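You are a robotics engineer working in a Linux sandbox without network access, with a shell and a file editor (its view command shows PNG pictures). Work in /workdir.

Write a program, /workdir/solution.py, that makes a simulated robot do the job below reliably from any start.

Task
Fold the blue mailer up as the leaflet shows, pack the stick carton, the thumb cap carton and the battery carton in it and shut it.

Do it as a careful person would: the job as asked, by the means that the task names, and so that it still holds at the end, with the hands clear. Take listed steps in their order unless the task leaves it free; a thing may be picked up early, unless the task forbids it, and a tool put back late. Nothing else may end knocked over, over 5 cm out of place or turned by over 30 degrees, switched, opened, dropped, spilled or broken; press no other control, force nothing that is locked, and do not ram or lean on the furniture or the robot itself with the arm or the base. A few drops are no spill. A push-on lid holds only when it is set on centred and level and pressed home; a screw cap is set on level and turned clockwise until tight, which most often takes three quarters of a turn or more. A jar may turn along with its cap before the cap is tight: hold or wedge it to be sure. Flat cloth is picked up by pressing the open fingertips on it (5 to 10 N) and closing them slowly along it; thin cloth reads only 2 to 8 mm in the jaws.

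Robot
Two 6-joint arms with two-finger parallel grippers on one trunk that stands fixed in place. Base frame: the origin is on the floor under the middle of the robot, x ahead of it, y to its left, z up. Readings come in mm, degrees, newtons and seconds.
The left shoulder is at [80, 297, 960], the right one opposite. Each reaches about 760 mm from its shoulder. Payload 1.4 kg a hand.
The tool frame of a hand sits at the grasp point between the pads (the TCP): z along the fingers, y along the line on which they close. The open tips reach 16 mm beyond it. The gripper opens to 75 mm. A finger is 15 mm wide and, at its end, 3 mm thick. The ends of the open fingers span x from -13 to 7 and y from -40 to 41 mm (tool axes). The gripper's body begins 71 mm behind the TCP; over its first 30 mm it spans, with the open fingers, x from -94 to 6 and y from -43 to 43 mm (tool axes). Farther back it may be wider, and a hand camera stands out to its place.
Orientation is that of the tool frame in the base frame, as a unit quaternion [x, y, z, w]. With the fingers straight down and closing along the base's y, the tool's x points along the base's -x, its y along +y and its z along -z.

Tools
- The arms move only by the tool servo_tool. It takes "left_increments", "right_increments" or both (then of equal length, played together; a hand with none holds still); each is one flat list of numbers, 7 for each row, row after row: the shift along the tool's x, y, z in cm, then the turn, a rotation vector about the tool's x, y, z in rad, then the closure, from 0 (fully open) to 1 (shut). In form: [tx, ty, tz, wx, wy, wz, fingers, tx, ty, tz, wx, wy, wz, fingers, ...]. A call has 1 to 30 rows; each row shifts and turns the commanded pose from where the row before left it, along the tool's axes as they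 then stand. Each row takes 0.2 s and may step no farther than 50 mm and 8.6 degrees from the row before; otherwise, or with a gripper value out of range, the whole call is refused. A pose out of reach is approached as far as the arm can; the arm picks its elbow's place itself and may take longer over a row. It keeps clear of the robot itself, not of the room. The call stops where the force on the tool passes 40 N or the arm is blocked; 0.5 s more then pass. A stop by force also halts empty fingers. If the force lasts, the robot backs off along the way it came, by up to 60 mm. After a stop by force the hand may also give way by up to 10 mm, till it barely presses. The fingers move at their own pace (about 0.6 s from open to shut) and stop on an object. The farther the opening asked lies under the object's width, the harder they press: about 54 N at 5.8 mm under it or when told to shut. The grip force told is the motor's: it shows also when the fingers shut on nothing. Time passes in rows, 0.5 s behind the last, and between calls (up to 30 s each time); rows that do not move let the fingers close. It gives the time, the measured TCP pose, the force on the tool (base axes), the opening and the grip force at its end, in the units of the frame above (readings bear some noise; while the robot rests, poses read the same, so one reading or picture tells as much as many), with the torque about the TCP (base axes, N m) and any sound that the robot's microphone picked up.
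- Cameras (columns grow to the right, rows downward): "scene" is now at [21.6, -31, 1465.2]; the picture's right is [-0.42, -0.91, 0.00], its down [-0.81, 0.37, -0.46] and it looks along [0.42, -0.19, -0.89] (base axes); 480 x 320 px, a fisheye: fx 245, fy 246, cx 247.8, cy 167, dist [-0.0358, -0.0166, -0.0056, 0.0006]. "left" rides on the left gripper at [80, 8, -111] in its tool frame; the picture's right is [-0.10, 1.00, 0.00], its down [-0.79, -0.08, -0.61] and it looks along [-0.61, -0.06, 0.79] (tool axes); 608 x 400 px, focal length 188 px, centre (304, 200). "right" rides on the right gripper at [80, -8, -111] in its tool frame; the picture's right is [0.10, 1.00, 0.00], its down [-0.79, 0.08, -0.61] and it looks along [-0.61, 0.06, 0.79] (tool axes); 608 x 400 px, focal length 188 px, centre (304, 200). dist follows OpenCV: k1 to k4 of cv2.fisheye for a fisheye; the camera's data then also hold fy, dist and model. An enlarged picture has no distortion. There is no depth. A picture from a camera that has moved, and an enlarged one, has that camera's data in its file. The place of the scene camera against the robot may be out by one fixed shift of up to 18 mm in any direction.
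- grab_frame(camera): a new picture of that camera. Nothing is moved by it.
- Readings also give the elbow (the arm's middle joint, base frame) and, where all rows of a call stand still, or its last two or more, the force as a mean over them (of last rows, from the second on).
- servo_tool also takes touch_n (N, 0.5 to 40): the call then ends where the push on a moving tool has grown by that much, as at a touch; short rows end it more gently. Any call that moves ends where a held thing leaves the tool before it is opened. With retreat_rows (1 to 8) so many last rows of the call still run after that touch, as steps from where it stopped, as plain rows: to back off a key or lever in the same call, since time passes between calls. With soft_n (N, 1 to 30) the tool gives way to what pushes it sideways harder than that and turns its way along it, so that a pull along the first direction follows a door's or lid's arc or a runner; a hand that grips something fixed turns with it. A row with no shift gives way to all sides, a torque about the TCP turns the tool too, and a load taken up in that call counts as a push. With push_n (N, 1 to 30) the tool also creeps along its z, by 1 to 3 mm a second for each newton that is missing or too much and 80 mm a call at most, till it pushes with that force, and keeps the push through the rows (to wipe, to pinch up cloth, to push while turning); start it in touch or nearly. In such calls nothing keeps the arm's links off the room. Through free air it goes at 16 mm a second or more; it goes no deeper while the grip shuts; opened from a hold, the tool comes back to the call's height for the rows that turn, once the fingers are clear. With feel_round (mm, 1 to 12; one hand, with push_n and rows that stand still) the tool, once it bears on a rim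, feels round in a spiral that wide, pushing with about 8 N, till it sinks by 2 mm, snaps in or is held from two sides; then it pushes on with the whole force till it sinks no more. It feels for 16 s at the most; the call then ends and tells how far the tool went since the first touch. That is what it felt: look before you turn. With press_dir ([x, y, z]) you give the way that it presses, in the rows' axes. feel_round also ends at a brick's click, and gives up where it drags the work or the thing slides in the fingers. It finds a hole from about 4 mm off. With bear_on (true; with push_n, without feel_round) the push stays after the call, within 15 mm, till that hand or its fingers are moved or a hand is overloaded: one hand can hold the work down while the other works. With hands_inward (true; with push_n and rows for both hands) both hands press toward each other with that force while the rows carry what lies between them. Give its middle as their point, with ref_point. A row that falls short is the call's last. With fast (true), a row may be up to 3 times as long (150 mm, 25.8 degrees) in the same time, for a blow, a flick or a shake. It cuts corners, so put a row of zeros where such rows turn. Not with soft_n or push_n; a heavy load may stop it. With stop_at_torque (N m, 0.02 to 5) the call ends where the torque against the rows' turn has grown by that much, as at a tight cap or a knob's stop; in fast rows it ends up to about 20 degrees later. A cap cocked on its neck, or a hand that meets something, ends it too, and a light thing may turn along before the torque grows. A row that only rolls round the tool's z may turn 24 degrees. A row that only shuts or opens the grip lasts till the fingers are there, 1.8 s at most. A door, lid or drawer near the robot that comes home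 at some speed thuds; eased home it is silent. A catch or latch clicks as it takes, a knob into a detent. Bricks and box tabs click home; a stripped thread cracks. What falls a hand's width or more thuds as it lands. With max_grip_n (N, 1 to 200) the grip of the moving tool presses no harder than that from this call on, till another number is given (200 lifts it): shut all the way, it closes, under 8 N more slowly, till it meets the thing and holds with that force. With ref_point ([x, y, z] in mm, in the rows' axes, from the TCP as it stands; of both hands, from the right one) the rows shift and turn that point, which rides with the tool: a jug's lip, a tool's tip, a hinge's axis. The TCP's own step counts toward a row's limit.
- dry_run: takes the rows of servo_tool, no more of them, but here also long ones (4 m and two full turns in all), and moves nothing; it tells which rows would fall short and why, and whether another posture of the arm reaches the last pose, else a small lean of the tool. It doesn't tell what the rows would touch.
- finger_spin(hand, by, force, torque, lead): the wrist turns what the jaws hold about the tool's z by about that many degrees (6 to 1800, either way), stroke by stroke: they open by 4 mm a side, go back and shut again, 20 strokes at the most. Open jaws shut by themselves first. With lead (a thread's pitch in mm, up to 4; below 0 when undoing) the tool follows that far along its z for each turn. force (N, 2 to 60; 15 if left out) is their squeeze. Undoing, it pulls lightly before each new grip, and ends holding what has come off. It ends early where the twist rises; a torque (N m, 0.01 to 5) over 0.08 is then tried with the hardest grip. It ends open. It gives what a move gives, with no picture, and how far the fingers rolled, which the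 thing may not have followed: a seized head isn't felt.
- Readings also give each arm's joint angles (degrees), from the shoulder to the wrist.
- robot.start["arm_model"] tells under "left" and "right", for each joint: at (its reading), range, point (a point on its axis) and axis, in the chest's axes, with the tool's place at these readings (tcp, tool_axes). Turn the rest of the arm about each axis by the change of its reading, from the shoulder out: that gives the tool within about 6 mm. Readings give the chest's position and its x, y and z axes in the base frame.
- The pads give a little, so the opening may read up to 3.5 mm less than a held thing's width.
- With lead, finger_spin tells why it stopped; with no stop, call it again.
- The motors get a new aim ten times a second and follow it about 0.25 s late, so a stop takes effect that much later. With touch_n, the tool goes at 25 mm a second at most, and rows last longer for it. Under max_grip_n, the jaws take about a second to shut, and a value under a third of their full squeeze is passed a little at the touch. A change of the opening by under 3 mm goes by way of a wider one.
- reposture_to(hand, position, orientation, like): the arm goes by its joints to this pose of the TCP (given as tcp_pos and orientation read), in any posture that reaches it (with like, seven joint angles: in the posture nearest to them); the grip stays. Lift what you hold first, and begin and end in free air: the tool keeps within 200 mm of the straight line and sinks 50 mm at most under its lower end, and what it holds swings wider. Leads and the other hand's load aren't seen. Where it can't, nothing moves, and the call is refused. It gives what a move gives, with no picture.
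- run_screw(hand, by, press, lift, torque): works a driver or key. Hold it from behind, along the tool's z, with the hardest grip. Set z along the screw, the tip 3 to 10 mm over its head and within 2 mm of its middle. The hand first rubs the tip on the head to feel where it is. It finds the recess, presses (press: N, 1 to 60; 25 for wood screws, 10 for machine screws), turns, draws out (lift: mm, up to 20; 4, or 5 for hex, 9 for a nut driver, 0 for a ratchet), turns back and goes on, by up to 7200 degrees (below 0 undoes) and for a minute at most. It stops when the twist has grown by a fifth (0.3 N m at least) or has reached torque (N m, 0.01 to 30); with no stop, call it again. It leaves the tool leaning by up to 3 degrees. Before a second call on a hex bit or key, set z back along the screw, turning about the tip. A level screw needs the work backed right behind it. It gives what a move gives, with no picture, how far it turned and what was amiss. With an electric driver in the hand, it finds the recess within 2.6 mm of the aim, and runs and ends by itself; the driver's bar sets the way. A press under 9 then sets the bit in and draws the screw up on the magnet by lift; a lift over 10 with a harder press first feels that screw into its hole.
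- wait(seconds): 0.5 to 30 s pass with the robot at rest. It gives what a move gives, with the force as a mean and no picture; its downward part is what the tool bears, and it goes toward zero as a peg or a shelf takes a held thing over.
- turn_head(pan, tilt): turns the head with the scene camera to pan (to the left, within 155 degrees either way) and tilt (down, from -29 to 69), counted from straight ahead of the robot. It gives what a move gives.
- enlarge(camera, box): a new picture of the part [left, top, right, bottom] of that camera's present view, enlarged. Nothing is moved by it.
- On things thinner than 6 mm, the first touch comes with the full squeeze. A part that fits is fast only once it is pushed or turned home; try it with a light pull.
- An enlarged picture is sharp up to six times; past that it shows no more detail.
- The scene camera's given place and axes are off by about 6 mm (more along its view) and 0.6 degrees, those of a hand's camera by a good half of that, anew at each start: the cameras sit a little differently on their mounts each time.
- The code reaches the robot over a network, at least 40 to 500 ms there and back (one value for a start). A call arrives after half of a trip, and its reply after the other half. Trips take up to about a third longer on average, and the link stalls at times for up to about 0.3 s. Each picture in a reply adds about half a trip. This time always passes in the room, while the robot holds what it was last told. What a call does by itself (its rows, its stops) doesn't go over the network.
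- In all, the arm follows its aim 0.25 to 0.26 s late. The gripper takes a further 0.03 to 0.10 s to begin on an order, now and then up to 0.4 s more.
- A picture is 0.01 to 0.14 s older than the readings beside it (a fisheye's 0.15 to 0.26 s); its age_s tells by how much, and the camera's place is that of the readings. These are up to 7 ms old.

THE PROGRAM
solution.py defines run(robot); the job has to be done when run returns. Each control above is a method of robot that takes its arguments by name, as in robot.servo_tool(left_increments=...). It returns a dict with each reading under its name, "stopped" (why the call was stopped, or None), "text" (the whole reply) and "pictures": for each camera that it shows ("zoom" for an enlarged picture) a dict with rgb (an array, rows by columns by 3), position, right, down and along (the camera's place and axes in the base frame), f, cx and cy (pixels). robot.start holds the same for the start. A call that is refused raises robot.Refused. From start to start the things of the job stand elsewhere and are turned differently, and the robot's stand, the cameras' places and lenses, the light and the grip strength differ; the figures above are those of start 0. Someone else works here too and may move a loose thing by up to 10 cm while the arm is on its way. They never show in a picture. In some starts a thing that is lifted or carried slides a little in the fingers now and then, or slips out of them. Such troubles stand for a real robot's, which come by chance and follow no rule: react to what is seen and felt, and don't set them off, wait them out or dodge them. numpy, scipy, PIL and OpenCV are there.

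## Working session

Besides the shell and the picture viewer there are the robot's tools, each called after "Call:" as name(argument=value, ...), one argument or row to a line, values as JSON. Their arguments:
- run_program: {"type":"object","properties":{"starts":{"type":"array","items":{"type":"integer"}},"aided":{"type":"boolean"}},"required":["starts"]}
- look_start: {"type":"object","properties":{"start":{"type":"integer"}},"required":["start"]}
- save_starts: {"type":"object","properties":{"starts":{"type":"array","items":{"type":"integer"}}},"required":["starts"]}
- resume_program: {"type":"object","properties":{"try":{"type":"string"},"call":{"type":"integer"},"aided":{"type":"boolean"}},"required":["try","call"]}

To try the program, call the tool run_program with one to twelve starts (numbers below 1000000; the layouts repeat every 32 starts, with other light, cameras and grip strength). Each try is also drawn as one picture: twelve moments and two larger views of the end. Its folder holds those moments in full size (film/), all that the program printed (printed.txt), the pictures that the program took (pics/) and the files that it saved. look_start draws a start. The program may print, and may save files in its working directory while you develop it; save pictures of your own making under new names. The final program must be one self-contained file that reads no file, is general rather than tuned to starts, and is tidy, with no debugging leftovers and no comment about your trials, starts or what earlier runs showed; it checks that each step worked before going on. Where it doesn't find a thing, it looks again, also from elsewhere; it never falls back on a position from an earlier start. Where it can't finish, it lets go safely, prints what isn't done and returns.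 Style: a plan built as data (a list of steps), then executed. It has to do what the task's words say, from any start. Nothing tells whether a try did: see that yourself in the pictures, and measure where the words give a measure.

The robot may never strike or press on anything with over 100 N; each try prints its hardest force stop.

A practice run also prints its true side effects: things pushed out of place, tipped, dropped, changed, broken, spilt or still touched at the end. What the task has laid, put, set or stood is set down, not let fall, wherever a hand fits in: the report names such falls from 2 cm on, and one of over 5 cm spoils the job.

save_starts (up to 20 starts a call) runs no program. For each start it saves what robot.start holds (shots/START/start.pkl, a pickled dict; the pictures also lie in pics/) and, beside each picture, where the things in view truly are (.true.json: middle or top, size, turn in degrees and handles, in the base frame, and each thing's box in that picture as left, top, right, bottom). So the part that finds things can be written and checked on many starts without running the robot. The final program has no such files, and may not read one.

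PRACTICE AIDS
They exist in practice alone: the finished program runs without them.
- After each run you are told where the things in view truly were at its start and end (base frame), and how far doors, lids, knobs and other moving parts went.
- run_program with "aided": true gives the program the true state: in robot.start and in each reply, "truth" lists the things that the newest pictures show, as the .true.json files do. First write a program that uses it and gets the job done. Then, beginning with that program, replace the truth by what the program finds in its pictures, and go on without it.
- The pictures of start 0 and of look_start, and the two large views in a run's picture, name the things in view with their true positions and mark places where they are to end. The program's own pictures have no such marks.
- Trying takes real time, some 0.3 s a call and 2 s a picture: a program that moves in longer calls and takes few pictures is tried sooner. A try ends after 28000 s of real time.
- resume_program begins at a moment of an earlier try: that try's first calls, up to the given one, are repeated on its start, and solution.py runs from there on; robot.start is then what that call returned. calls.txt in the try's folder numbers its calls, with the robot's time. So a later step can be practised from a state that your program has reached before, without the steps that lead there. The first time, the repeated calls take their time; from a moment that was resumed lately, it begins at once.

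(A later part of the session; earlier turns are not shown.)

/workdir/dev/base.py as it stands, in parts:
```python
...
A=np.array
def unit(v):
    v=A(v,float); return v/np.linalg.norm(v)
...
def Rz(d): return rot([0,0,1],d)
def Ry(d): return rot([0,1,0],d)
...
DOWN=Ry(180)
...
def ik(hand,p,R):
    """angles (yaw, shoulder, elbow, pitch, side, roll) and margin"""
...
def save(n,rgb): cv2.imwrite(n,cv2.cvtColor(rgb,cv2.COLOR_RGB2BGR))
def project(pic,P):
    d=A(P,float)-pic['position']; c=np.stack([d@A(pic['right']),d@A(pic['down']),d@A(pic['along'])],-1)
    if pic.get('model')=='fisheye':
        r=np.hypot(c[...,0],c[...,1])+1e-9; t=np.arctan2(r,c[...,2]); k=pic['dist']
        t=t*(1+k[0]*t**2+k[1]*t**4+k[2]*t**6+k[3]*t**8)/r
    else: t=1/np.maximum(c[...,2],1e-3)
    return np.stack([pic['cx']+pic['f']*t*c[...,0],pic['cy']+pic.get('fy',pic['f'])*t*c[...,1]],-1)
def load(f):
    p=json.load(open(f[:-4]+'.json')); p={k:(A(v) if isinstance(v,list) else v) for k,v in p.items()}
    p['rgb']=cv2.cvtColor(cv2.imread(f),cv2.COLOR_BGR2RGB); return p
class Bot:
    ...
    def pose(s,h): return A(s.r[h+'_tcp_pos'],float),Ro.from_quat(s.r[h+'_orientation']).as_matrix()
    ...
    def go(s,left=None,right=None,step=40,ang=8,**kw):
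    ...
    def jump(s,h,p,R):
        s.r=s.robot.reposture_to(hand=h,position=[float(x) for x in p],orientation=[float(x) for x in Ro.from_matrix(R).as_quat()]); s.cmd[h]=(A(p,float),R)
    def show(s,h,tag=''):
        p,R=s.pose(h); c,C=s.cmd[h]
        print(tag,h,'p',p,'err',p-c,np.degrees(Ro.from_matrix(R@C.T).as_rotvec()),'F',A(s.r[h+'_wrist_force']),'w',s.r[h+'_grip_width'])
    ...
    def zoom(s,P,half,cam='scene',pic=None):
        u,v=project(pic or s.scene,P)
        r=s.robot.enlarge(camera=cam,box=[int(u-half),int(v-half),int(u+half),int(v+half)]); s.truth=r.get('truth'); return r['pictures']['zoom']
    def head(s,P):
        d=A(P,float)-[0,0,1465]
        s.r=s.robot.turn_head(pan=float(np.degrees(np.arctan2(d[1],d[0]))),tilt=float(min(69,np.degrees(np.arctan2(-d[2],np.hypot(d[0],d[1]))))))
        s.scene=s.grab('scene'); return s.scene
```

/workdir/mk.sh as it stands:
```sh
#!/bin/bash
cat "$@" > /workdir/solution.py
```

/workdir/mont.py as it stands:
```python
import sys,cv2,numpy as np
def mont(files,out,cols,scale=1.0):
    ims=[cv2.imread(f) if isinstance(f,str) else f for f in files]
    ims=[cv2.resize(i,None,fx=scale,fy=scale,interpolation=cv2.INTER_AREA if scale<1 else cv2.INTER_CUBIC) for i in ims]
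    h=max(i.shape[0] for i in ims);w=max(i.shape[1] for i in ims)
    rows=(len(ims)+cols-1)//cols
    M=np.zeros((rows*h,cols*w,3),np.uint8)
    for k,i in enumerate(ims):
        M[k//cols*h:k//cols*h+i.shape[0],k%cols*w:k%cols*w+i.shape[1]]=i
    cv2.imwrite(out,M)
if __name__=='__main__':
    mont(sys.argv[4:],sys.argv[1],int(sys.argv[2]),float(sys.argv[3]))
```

Call:
run_program(
  starts=[28],
  aided=true,
)

```text
start 28: the program ran to its end; ended at 18 s after 22 calls; force stops 0; side effects: none; picture: runs/005_start28/film.png
truly, at the start (base frame, mm): blue mailer middle [379.0, -10.0, 741.0], turned -117.0 degrees; stick carton middle [379.0, -297.0, 748.0], turned -154.0 degrees; blue mailer inside top [382.0, -12.0, 743.0], turned -117.0 degrees; thumb cap carton middle [402.0, -218.0, 748.0], turned 8.0 degrees; battery carton middle [288.0, -263.0, 748.0], turned 9.0 degrees; blue mailer right inner wall middle [287.0, -189.0, 741.0], turned to -0.0 degrees (shut 90.0, open 0.0); blue mailer right wall top middle [305.0, -155.0, 741.0], turned to -0.0 degrees (shut 90.0, open 0.0); blue mailer front wall middle [302.0, 30.0, 741.0], turned to 0.0 degrees (shut 90.0, open 0.0); blue mailer right front ear middle [254.0, -67.0, 741.0], turned to -0.0 degrees (shut 90.0, open 0.0); blue mailer right outer wall middle [322.0, -120.0, 741.0], turned to -0.0 degrees (shut 90.0, open 0.0); blue mailer right back ear middle [406.0, -145.0, 741.0], turned to 0.0 degrees (shut 90.0, open 0.0); blue mailer left front ear middle [352.0, 125.0, 741.0], turned to -0.0 degrees (shut 90.0, open 0.0); blue mailer right lid wing middle [485.0, -180.0, 741.0], turned to 0.0 degrees (shut 90.0, open 0.0); blue mailer left outer wall middle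 [435.0, 100.0, 741.0], turned to -0.0 degrees (shut 90.0, open 0.0); blue mailer back wall middle [456.0, -50.0, 741.0], turned to -0.0 degrees (shut 90.0, open 0.0); blue mailer left wall top middle [453.0, 135.0, 741.0], turned to -0.0 degrees (shut 90.0, open 0.0)
truly, at the end (base frame, mm): blue mailer middle [379.0, -10.0, 741.0], turned -117.0 degrees; stick carton middle [379.0, -297.0, 748.0], turned -154.0 degrees; blue mailer inside top [382.0, -12.0, 743.0], turned -117.0 degrees; thumb cap carton middle [402.0, -218.0, 748.0], turned 8.0 degrees; battery carton middle [288.0, -263.0, 748.0], turned 9.0 degrees; blue mailer back wall middle [456.0, -50.0, 741.0], turned to -0.0 degrees (shut 90.0, open 0.0); black lead middle [351.0, 468.0, 743.0]; blue mailer lid middle [532.0, -88.0, 741.0], turned to -0.0 degrees (shut 90.0, open 0.0); blue mailer right back ear middle [406.0, -145.0, 741.0], turned to 0.0 degrees (shut 90.0, open 0.0); blue mailer right lid wing middle [485.0, -180.0, 741.0], turned to 0.0 degrees (shut 90.0, open 0.0); yellow lead middle [351.0, 374.0, 743.0]; blue mailer left back ear middle [504.0, 47.0, 741.0], turned to 0.0 degrees (shut 90.0, open 0.0); black plug middle [420.0, 491.0, 746.0], turned -90.0 degrees; black plug middle [420.0, 445.0, 746.0], turned -90.0 degrees; blue mailer left lid wing middle [579.0, 4.0, 741.0], turned to 0.0 degrees (shut 90.0, open 0.0); blue mailer right outer wall middle [322.0, -120.0, 741.0], turned to -0.0 degrees (shut 90.0, open 0.0)
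truly, parts that move: blue mailer right inner wall turns from 90 (shut) to 0 (open) degrees: -0 at the start, -0 to -0 on the way, -0 at the end; blue mailer right wall top turns from 90 (shut) to 0 (open) degrees: -0 at the start, -0 to -0 on the way, -0 at the end; blue mailer front wall turns from 90 (shut) to 0 (open) degrees: 0 at the start, 0 to 0 on the way, 0 at the end; blue mailer right front ear turns from 90 (shut) to 0 (open) degrees: -0 at the start, -0 to -0 on the way, -0 at the end; blue mailer right outer wall turns from 90 (shut) to 0 (open) degrees: -0 at the start, -0 to -0 on the way, -0 at the end; blue mailer right back ear turns from 90 (shut) to 0 (open) degrees: 0 at the start, 0 to 0 on the way, 0 at the end; blue mailer left front ear turns from 90 (shut) to 0 (open) degrees: -0 at the start, -0 to -0 on the way, -0 at the end; blue mailer right lid wing turns from 90 (shut) to 0 (open) degrees: 0 at the start, 0 to 0 on the way, 0 at the end
<class 'list'> [{'name': 'blue mailer', 'centre': [379.0, -10.0, 741.0], 'size': [176.0, 103.0, 3.0], 'yaw': -117.0, 'tilt': 0, 'foot_top_z': [740.0, 743.0]}, {'name': 'stick carton', 'centre': [379.0, -297.0, 748.0], 'size': [62.0, 36.0, 17.0], 'yaw': -154.0, 'tilt': 0, 'foot_top_z': [740.0, 757.0]}, {'name': 'bl
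dict_keys(['stopped', 'text', 'time', 'left_tcp_pos', 'left_orientation', 'left_wrist_force', 'left_wrist_torque', 'left_grip_width', 'left_gripper_force', 'left_joint angles', 'left_elbow', 'right_tcp_pos', 'right_orientation', 'right_wrist_force', 'right_wrist_torque', 'right_grip_width', 'right_gripper_force', 'right_joint angles', 'right_elbow', "left joints allow a turn about the tool's z of", "right joints allow a turn about the tool's z of", 'chest position', 'chest axes', 'head pan, tilt', 'truth', 'pictures'])
[{'name': 'blue mailer', 'centre': [379.0, -10.0, 741.0], 'size': [176.0, 103.0, 3.0], 'yaw': -117.0, 'tilt': 0, 'foot_top_z': [740.0, 743.0]}, {'name': 'stick carton', 'centre': [379.0, -297.0, 748.0
 left p [275.8 468.7 980.8] err [-4.2 -1.3  0.8] [0.3 0.3 0.3] F [-1.8 -2.4 -1.8] w 75.1
 right p [ 298.7 -400.4  979.4] err [-1.3 -0.4 -0.6] [-0.3 -0.2 -0.2] F [-1.4  0.3 -1.5] w 75.1
(array([ 19. ,   8.5, 140.3, -48.1,  69.4,  86.2]), np.float64(31.806784972263173))
 right p [ 452.2  -61.  1006.5] err [ 2.2 -1.   6.5] [-0.3 -1.  -0.1] F [-2.  -0.8  1.6] w 75.1
 right p [ 452.1  -60.2 1005.1] err [ 2.1 -0.2  5.1] [-0.3 -0.8 -0.1] F [ 0.5 -0.6  1. ] w 75.1
(array([ 27.3,   0.2, 136.9, -36.9,  77.5,  -2.2]), np.float64(38.0690012384693))
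 right p [451.2 -59.7 994.7] err [ 1.2  0.3 -5.3] [ 0.2  0.8 -0.1] F [ 1.   0.6 -1.2] w 75.1
 right p [451.1 -59.7 994.8] err [ 1.1  0.3 -5.2] [ 0.3  0.7 -0. ] F [ 1.8 -0.5 -1.8] w 75.1
```

```bash
cd /workdir; ls runs/005_start28/pics/*.png | tr '\n' ' '; python3 - <<'E'
exec(open('dev/base.py').read())
import glob
fs=sorted(glob.glob('runs/005_start28/pics/*zoom.png'))
c=A([379,-10,743.]);R=Rz(-117)
S=3
X,Y=np.meshgrid(np.arange(-260*S,260*S)/S,np.arange(310*S,-140*S,-1)/S)
P=np.stack([X,Y,0*X],-1)@R.T+c
acc=np.zeros(X.shape+(3,));W=np.zeros(X.shape)
for i,f in enumerate(fs[:10]):
    p=load(f);uv=project(p,P).astype('f4');h,w=p['rgb'].shape[:2]
    im=cv2.remap(p['rgb'],uv[...,0]-.5,uv[...,1]-.5,cv2.INTER_CUBIC)
    wt=np.clip(np.minimum(np.minimum(uv[...,0],w-uv[...,0]),np.minimum(uv[...,1],h-uv[...,1]))-3,0,30)*(1 if i<9 else .001)
    acc+=im*wt[...,None];W+=wt
im=(acc/np.maximum(W,1e-9)[...,None]).astype('u1')
save('rect_raw.png',im)
for x in range(-250,260,50): cv2.line(im,((x+260)*S,0),((x+260)*S,12),(255,0,0),1); cv2.putText(im,str(x),((x+260)*S,25),0,.5,(255,0,0))
for y in range(-100,310,50): cv2.line(im,(0,(310-y)*S),(12,(310-y)*S),(255,0,0),1); cv2.putText(im,str(y),(14,(310-y)*S),0,.5,(255,0,0))
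save('rect.png',im)
from mont import mont
mont(fs[10:]+sorted(glob.glob('runs/005_start28/pics/*right.png'))[-1:],'m.png',2,1.2)
E
```

```text
runs/005_start28/pics/000_left.png runs/005_start28/pics/000_right.png runs/005_start28/pics/000_scene.png runs/005_start28/pics/003_scene.png runs/005_start28/pics/004_zoom.png runs/005_start28/pics/005_zoom.png runs/005_start28/pics/006_zoom.png runs/005_start28/pics/007_zoom.png runs/005_start28/pics/008_zoom.png runs/005_start28/pics/009_zoom.png runs/005_start28/pics/010_zoom.png runs/005_start28/pics/011_zoom.png runs/005_start28/pics/012_zoom.png runs/005_start28/pics/013_zoom.png runs/005_start28/pics/017_zoom.png runs/005_start28/pics/021_zoom.png runs/005_start28/pics/023_zoom.png runs/005_start28/pics/024_right.png 
```

View /workdir/rect.png

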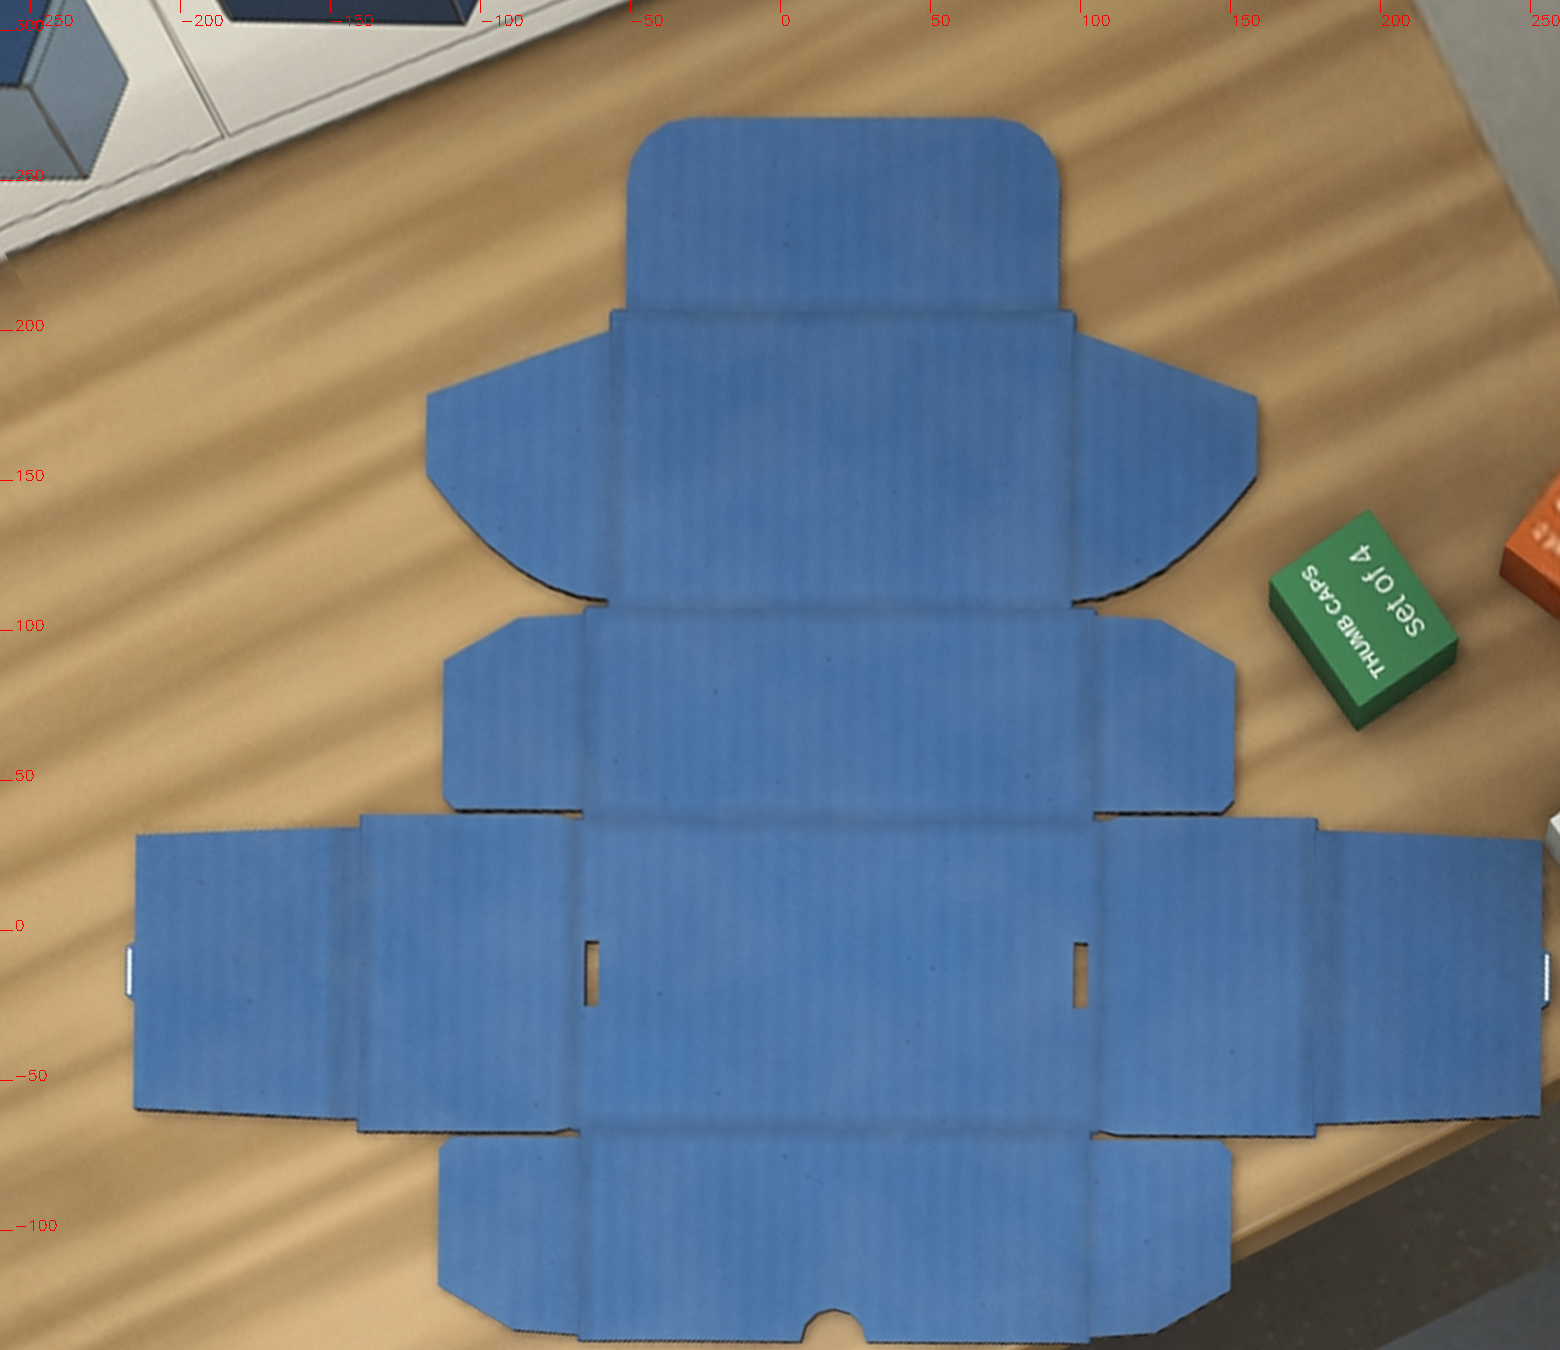

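View /workdir/m.png

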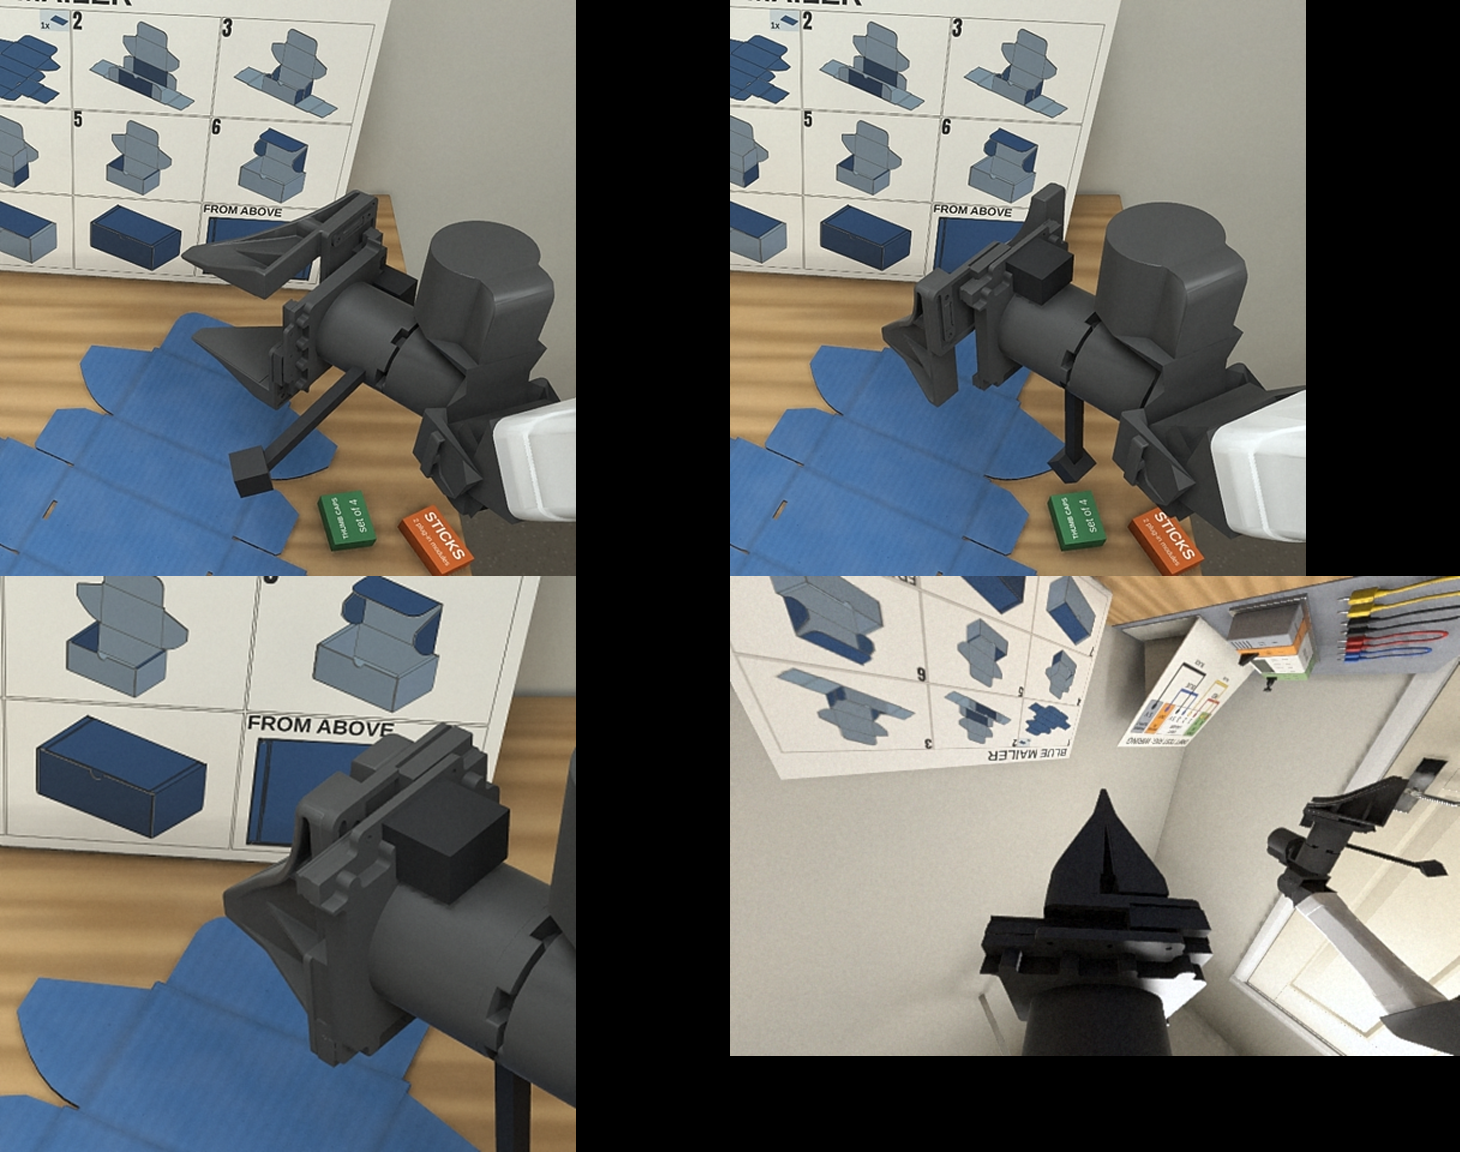

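```bash
cd /workdir; cat > dev/e2.py <<'E'
def run(robot):
    b=Bot(robot)
    b.go(left=[([280,470,980],DOWN)])
    p=A([480,-120,1290.])
    b.head(p)
    d=unit(p-b.scene['position']); z=unit(np.cross(d,[0,1,0])); z*=np.sign(z[2])
    for k,(roll,g) in enumerate([(0,0),(0,1),(90,1),(-90,0)]):
        x=-d; Q=np.c_[x,np.cross(z,x),z]@Rz(roll if k else 0)
        Q=np.c_[-x,np.cross(z,-x),z]@Rz(roll)
        print(ik('right',p,Q))
        b.jump('right',p,Q) if k==0 else None
        b.go(right=[(p,Q,g)]*5); b.show('right')
        pic=b.zoom(p-Q[:,2]*30,36)
        pic2=b.zoom(p-Q[:,2]*100,90)
        pickle.dump((b.pose('right'),pic,pic2),open(f'sil{k}.pkl','wb'))
E
./mk.sh dev/base.py dev/e2.py; python3 - <<'E'
exec(open('dev/base.py').read())
p=A([480,-120,1290.]);d=unit(p-[30,0,1465]); z=unit(np.cross(d,[0,1,0])); z*=np.sign(z[2])
for roll in (0,90,-90): print(ik('right',p,np.c_[d,np.cross(z,d),z]@Rz(roll)))
E
```

```text
(array([  30.8,   24. ,  108.3, -113.9,  100.7,  -43. ]), np.float64(-25.90297743261354))
(array([  21.4,   25.5,  109. , -114.6,   97.6,   56. ]), np.float64(-26.598949760678096))
(array([  31.1,   37.4,   91.8, -110.9,  100.8, -133.3]), np.float64(-22.853169135642645))
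```

```bash
cd /workdir; cat > dev/e2.py <<'E'
def run(robot):
    b=Bot(robot)
    b.go(left=[([280,470,980],DOWN)])
    p=A([430,20,1100.])
    b.head(p)
    d=unit(p-b.scene['position']); z=unit(np.cross([0,0,1],d))
    for k,(roll,g) in enumerate([(0,1),(0,0),(90,1),(-90,0)]):
        x=np.cross(z,d); x*=np.sign(x[2])
        Q=np.c_[-x,np.cross(z,-x),z]@Rz(roll)
        q,m=ik('right',p,Q); print(q,m)
        if m<0: continue
        b.go(right=[(p,Q,g)]*5); b.show('right')
        pic=b.zoom(p-Q[:,2]*30,36)
        pic2=b.zoom(p-Q[:,2]*100,90)
        pickle.dump((b.pose('right'),pic,pic2),open(f'sil{k}.pkl','wb'))
E
./mk.sh dev/base.py dev/e2.py; python3 - <<'E'
exec(open('dev/base.py').read())
p=A([430,20,1100.]);d=unit(p-[30,0,1465]); z=unit(np.cross([0,0,1],d));x=np.cross(z,d); x*=np.sign(x[2])
for roll in (0,90,-90): print(ik('right',p,np.c_[-x,np.cross(z,-x),z]@Rz(roll)))
E
```

```text
(array([ 20.9,  22.4,  97.8, -30.2,  18. ,  42.3]), np.float64(15.991428034859737))
(array([ 20.7,  28.2, 104.6, -42.8,  17.9, 132.3]), np.float64(-14.344837484854025))
(array([ 23.8,  10.5, 114.1, -34.6,  20.9, -47.7]), np.float64(18.903834682394887))
```

Call:
run_program(
  starts=[18],
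)

```text
start 18: the program ran to its end; ended at 17 s after 12 calls; force stops 0; side effects: none; picture: runs/006_start18/film.png
truly, at the start (base frame, mm): blue mailer middle [490.0, 212.0, 741.0], turned -76.0 degrees; stick carton middle [467.0, -56.0, 748.0], turned -40.0 degrees; blue mailer inside top [494.0, 213.0, 743.0], turned -76.0 degrees; thumb cap carton middle [732.0, 42.0, 748.0], turned 150.0 degrees; battery carton middle [740.0, -56.0, 748.0], turned 154.0 degrees; blue mailer front wall middle [406.0, 192.0, 741.0], turned to -0.0 degrees (shut 90.0, open 0.0); blue mailer left front ear middle [381.0, 297.0, 741.0], turned to -0.0 degrees (shut 90.0, open 0.0); blue mailer right front ear middle [432.0, 88.0, 741.0], turned to -0.0 degrees (shut 90.0, open 0.0); blue mailer left outer wall middle [461.0, 333.0, 741.0], turned to -0.0 degrees (shut 90.0, open 0.0); blue mailer left wall top middle [452.0, 371.0, 741.0], turned to -0.0 degrees (shut 90.0, open 0.0); blue mailer right outer wall middle [519.0, 92.0, 741.0], turned to -0.0 degrees (shut 90.0, open 0.0); blue mailer left inner wall middle [443.0, 408.0, 741.0], turned to -0.0 degrees (shut 90.0, open 0.0); blue mailer back wall middle [575.0, 233.0, 741.0], turned to -0.0 degrees (shut 90.0, open 0.0); blue mailer right wall top middle [528.0, 54.0, 741.0], turned to -0.0 degrees (shut 90.0, open 0.0); blue mailer left back ear middle [548.0, 337.0, 741.0], turned to 0.0 degrees (shut 90.0, open 0.0); blue mailer right back ear middle [598.0, 128.0, 741.0], turned to 0.0 degrees (shut 90.0, open 0.0)
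truly, at the end (base frame, mm): blue mailer middle [490.0, 212.0, 741.0], turned -76.0 degrees; stick carton middle [467.0, -56.0, 748.0], turned -40.0 degrees; blue mailer inside top [494.0, 213.0, 743.0], turned -76.0 degrees; thumb cap carton middle [732.0, 42.0, 748.0], turned 150.0 degrees; battery carton middle [740.0, -56.0, 748.0], turned 154.0 degrees; blue mailer left inner wall middle [443.0, 408.0, 741.0], turned to -0.0 degrees (shut 90.0, open 0.0); blue mailer left wall top middle [452.0, 371.0, 741.0], turned to -0.0 degrees (shut 90.0, open 0.0); blue mailer left front ear middle [381.0, 297.0, 741.0], turned to -0.0 degrees (shut 90.0, open 0.0); blue mailer left outer wall middle [461.0, 333.0, 741.0], turned to -0.0 degrees (shut 90.0, open 0.0); yellow lead middle [502.0, 574.0, 743.0]; blue mailer right front ear middle [432.0, 88.0, 741.0], turned to -0.0 degrees (shut 90.0, open 0.0); blue mailer right wall top middle [528.0, 54.0, 741.0], turned to -0.0 degrees (shut 90.0, open 0.0); blue mailer right inner wall middle [537.0, 17.0, 741.0], turned to -0.0 degrees (shut 90.0, open 0.0); blue mailer right outer wall middle [519.0, 92.0, 741.0], turned to -0.0 degrees (shut 90.0, open 0.0); black lead middle [501.0, 668.0, 743.0]; blue mailer left back ear middle [548.0, 337.0, 741.0], turned to 0.0 degrees (shut 90.0, open 0.0)
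truly, parts that move: blue mailer front wall turns from 90 (shut) to 0 (open) degrees: -0 at the start, -0 to -0 on the way, -0 at the end; blue mailer left front ear turns from 90 (shut) to 0 (open) degrees: -0 at the start, -0 to -0 on the way, -0 at the end; blue mailer right front ear turns from 90 (shut) to 0 (open) degrees: -0 at the start, -0 to -0 on the way, -0 at the end; blue mailer left outer wall turns from 90 (shut) to 0 (open) degrees: -0 at the start, -0 to -0 on the way, -0 at the end; blue mailer left wall top turns from 90 (shut) to 0 (open) degrees: -0 at the start, -0 to -0 on the way, -0 at the end; blue mailer right outer wall turns from 90 (shut) to 0 (open) degrees: -0 at the start, -0 to -0 on the way, -0 at the end; blue mailer left inner wall turns from 90 (shut) to 0 (open) degrees: -0 at the start, -0 to -0 on the way, -0 at the end; blue mailer back wall turns from 90 (shut) to 0 (open) degrees: -0 at the start, -0 to -0 on the way, -0 at the end
[ 20.8  22.7  98.  -30.7  18.5  47. ] 16.476237387913727
 right p [ 431.2   20.5 1100.7] err [1.2 0.5 0.7] [ 0.  -0.6 -0.8] F [-0.2 -0.1  1.1] w 0.0
[ 20.8  22.7  98.  -30.7  18.5  47. ] 16.476237387913727
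 right p [ 430.3   20.6 1100.6] err [0.3 0.6 0.6] [ 0.4 -0.6 -0.3] F [-1.2 -1.2  1.6] w 74.9
[ 20.9  27.7 106.  -43.7  18.6 137. ] -19.005424676721162
[ 23.8  10.5 113.5 -34.   21.5 -43. ] 19.458443659515126
 right p [ 431.7   19.5 1094.3] err [ 1.7 -0.5 -5.7] [-0.3  0.9  0.1] F [ 1.8  0.9 -1.1] w 74.9
```

```bash
cd /workdir; python3 - <<'E'
exec(open('dev/base.py').read())
ims=[]
for k,ax in ((0,0),(1,0),(3,1)):
    (p,R),a,b=pickle.load(open(f'runs/006_start18/sil{k}.pkl','rb'))
    S=3
    Z,X=np.meshgrid(np.arange(-260*S,40*S)/S,np.arange(-120*S,110*S)/S)
    P=p+Z[...,None]*R[:,2]+X[...,None]*R[:,ax]
    out=None
    for pic in (b,a):
        uv=project(pic,P).astype('f4');im=cv2.remap(pic['rgb'],uv[...,0],uv[...,1],cv2.INTER_CUBIC)
        m=(uv>2).all(-1)&(uv<pic['rgb'].shape[0]-2).all(-1)
        out=im if out is None else np.where(m[...,None],im,out)
    out=(255*(out/255.)**.6).astype('u1')
    for z in range(-260,40,20): cv2.line(out,((z+260)*S,0),((z+260)*S,999),(255,0,0) if z==0 else (0,160,160),1); cv2.putText(out,str(z),((z+260)*S,12),0,.4,(255,0,0))
    for x in range(-120,110,20): cv2.line(out,(0,(x+120)*S),(999,(x+120)*S),(255,0,0) if x==0 else (0,160,160),1); cv2.putText(out,str(x),(0,(x+120)*S),0,.4,(255,0,0))
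    ims.append(out[...,::-1])
from mont import mont
mont(ims,'m.png',2)
E
```

```text
(no output)
```

View /workdir/m.png

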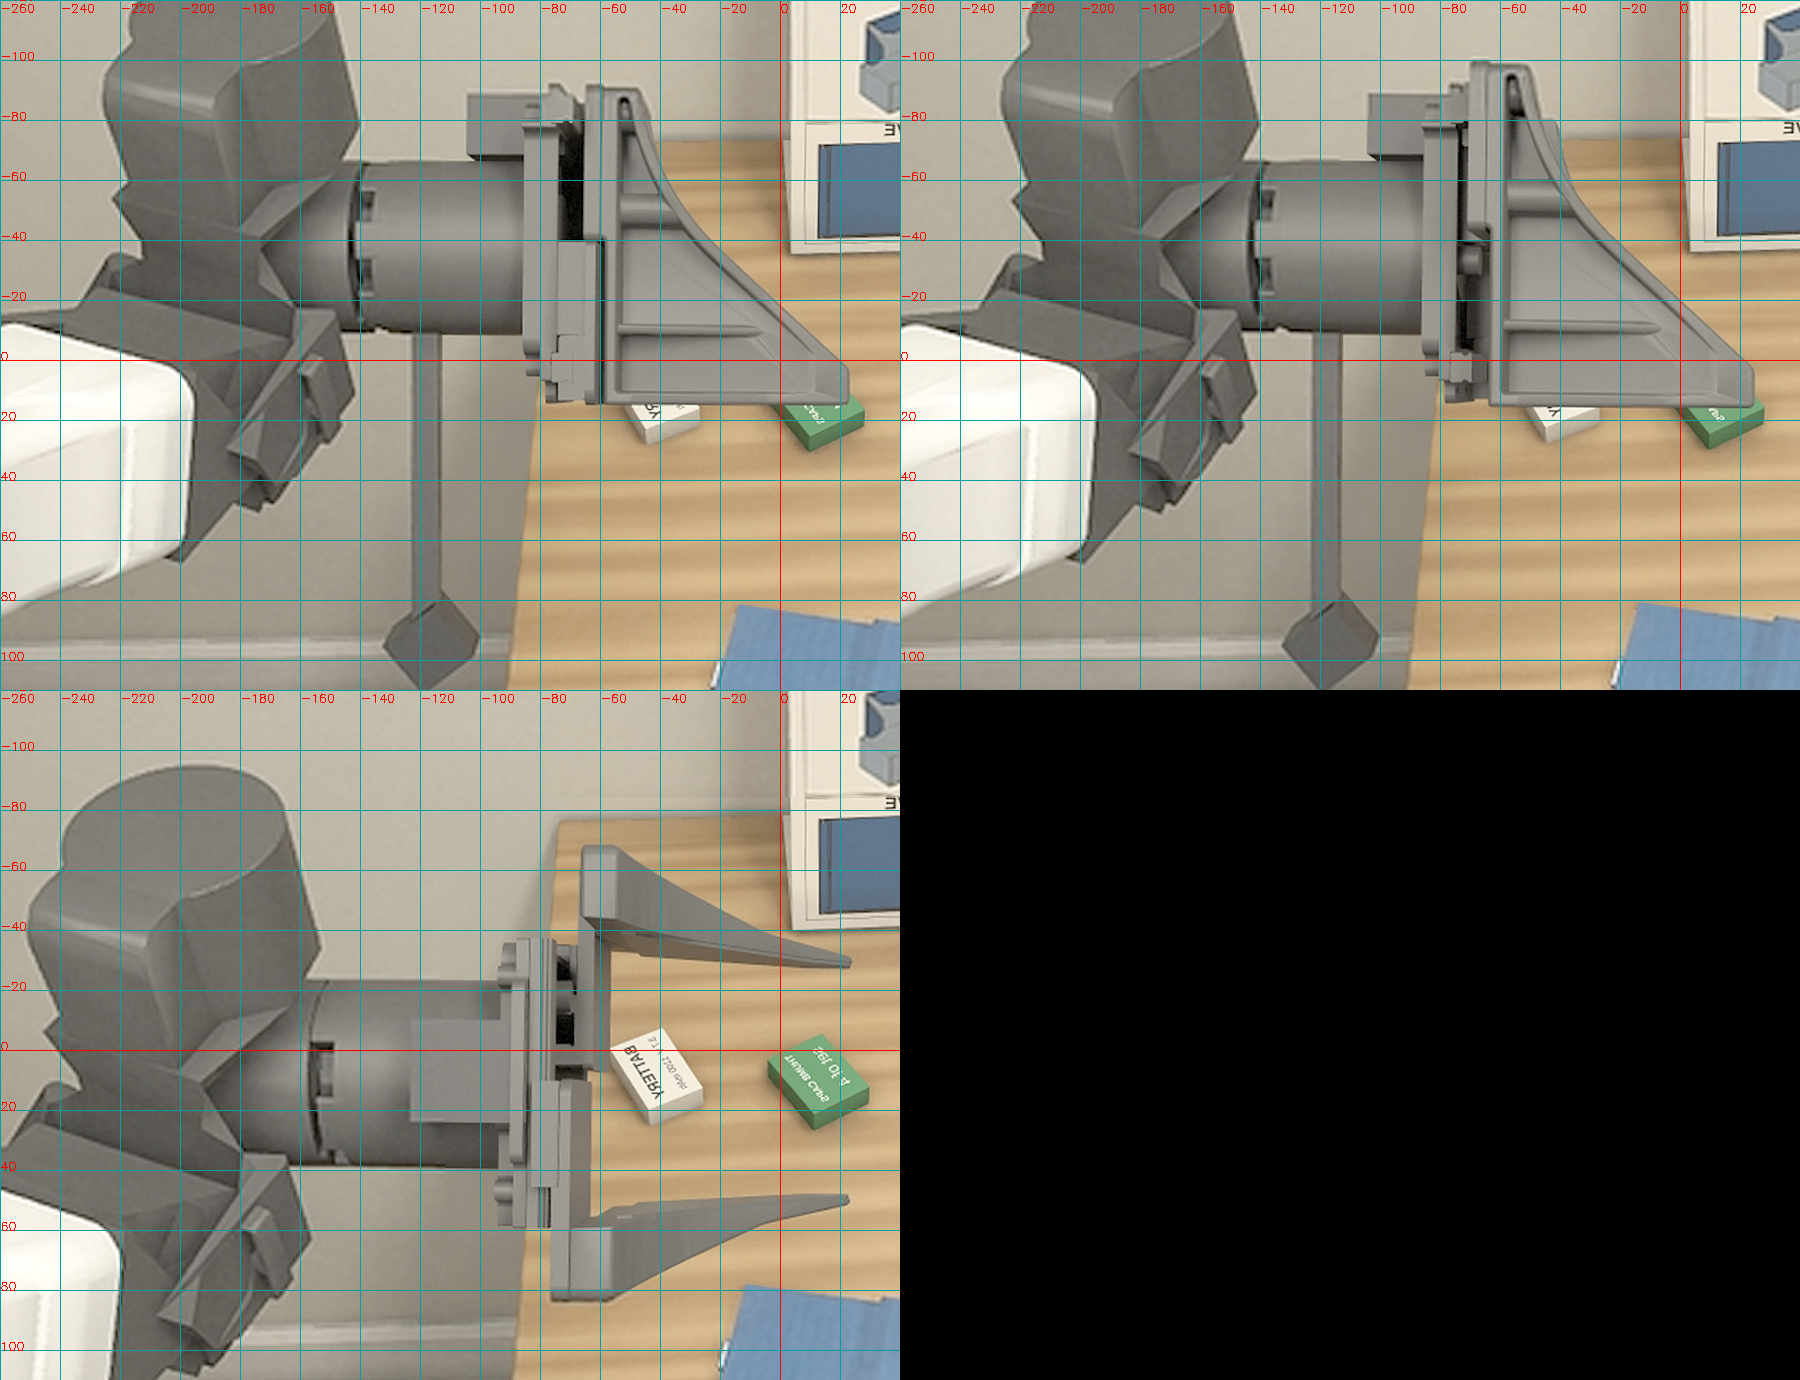

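```bash
cd /workdir
cat >> dev/base.py <<'E'
def frame(z,y=None,x=None):
    z=unit(z)
    if y is None: y=np.cross(z,x)
    y=unit(A(y,float)-z*(z@A(y,float))); return np.c_[np.cross(y,z),y,z]
class Mailer:
    def __init__(s,truth):
        t=[t for t in truth if t['name']=='blue mailer'][0]
        s.c=A(t['centre'][:2]+[740.]); s.R=Rz(t['yaw'])
    def P(s,*p): return s.c+s.R@A(p,float).ravel()
    def tip(s,p,Q,g=None,off=(0,0,16)):
        Q=s.R@Q; w=(s.P(*p)-Q@A(off,float),Q)
        return w if g is None else w+(g,)
    def inv(s,P): return s.R.T@(A(P)-s.c)
def angles(truth):
    o=[]
    for t in truth:
        if t['name']=='blue mailer': o.insert(0,f"M{t['centre']} {t['yaw']} t{t['tilt']}")
        if 'now' in t: o.append(''.join(w[0] for w in t['name'].split()[2:]).upper()+('id' if t['name'].endswith('lid') else '')+f"={t['now']:.0f}")
    return ' '.join(o[:1]+sorted(o[1:]))
def sph(az,tilt):
    "direction: down, leaning by tilt toward azimuth az"
    return Rz(az)@Ry(-tilt)@A([0,0,-1.])
E
cat > dev/e3.py <<'E'
def run(robot):
    b=Bot(robot); M=Mailer(robot.start['truth'])
    def st(tag,h='right',off=(0,0,16)):
        p,R=b.pose(h); c,C=b.cmd[h]
        print(tag,h,'tip',M.inv(p+R@off),'cmd',M.inv(c+C@off),'F',M.R.T@A(b.r[h+'_wrist_force']),'w',b.r[h+'_grip_width'],angles(b.r['truth']))
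    b.head(M.P(0,0,0))
    QL=frame(sph(20,25),x=[0,-1,0])
    print(ik('left',*M.tip((-60,20,3),QL)))
    b.go(left=[M.tip((-60,20,60),QL,1),M.tip((-60,20,20),QL,1)]); st('above','left')
    b.go(left=[M.tip((-60,20,-15),QL,1)],touch_n=8); st('touch','left')
    b.go(left=[b.cmd['left']]*3,push_n=12,bear_on=True); st('push','left')
    # scoop right inner wall with lower finger
    Q=frame(sph(180,35),x=[0,-1,0]); 
    s=np.sign(Q[2,1]); off=(0,-s*37.5,16)
    print(ik('right',*M.tip((250,25,3),Q,off=off)))
    b.go(right=[M.tip((255,25,80),Q,0,off),M.tip((255,25,20),Q,0,off)]); st('above',off=off)
    b.go(right=[M.tip((255,25,-15),Q,0,off)],touch_n=4); st('touch',off=off)
    p,R=b.pose('right'); z0=M.inv(p+R@off)[2]
    b.zoom(M.P(200,0,20),60)
    for x in (245,238,233,230):
        b.go(right=[M.tip((x,25,z0-1),Q,0,off)]); st('in',off=off)
    for x,z in ((227,5),(222,10),(215,18),(205,30)):
        b.go(right=[M.tip((x,25,z0+z),Q,0,off)]); st('up',off=off)
    b.zoom(M.P(160,0,20),70); print(angles(b.truth))
E
./mk.sh dev/base.py dev/e3.py
```

```text
(no output)
```

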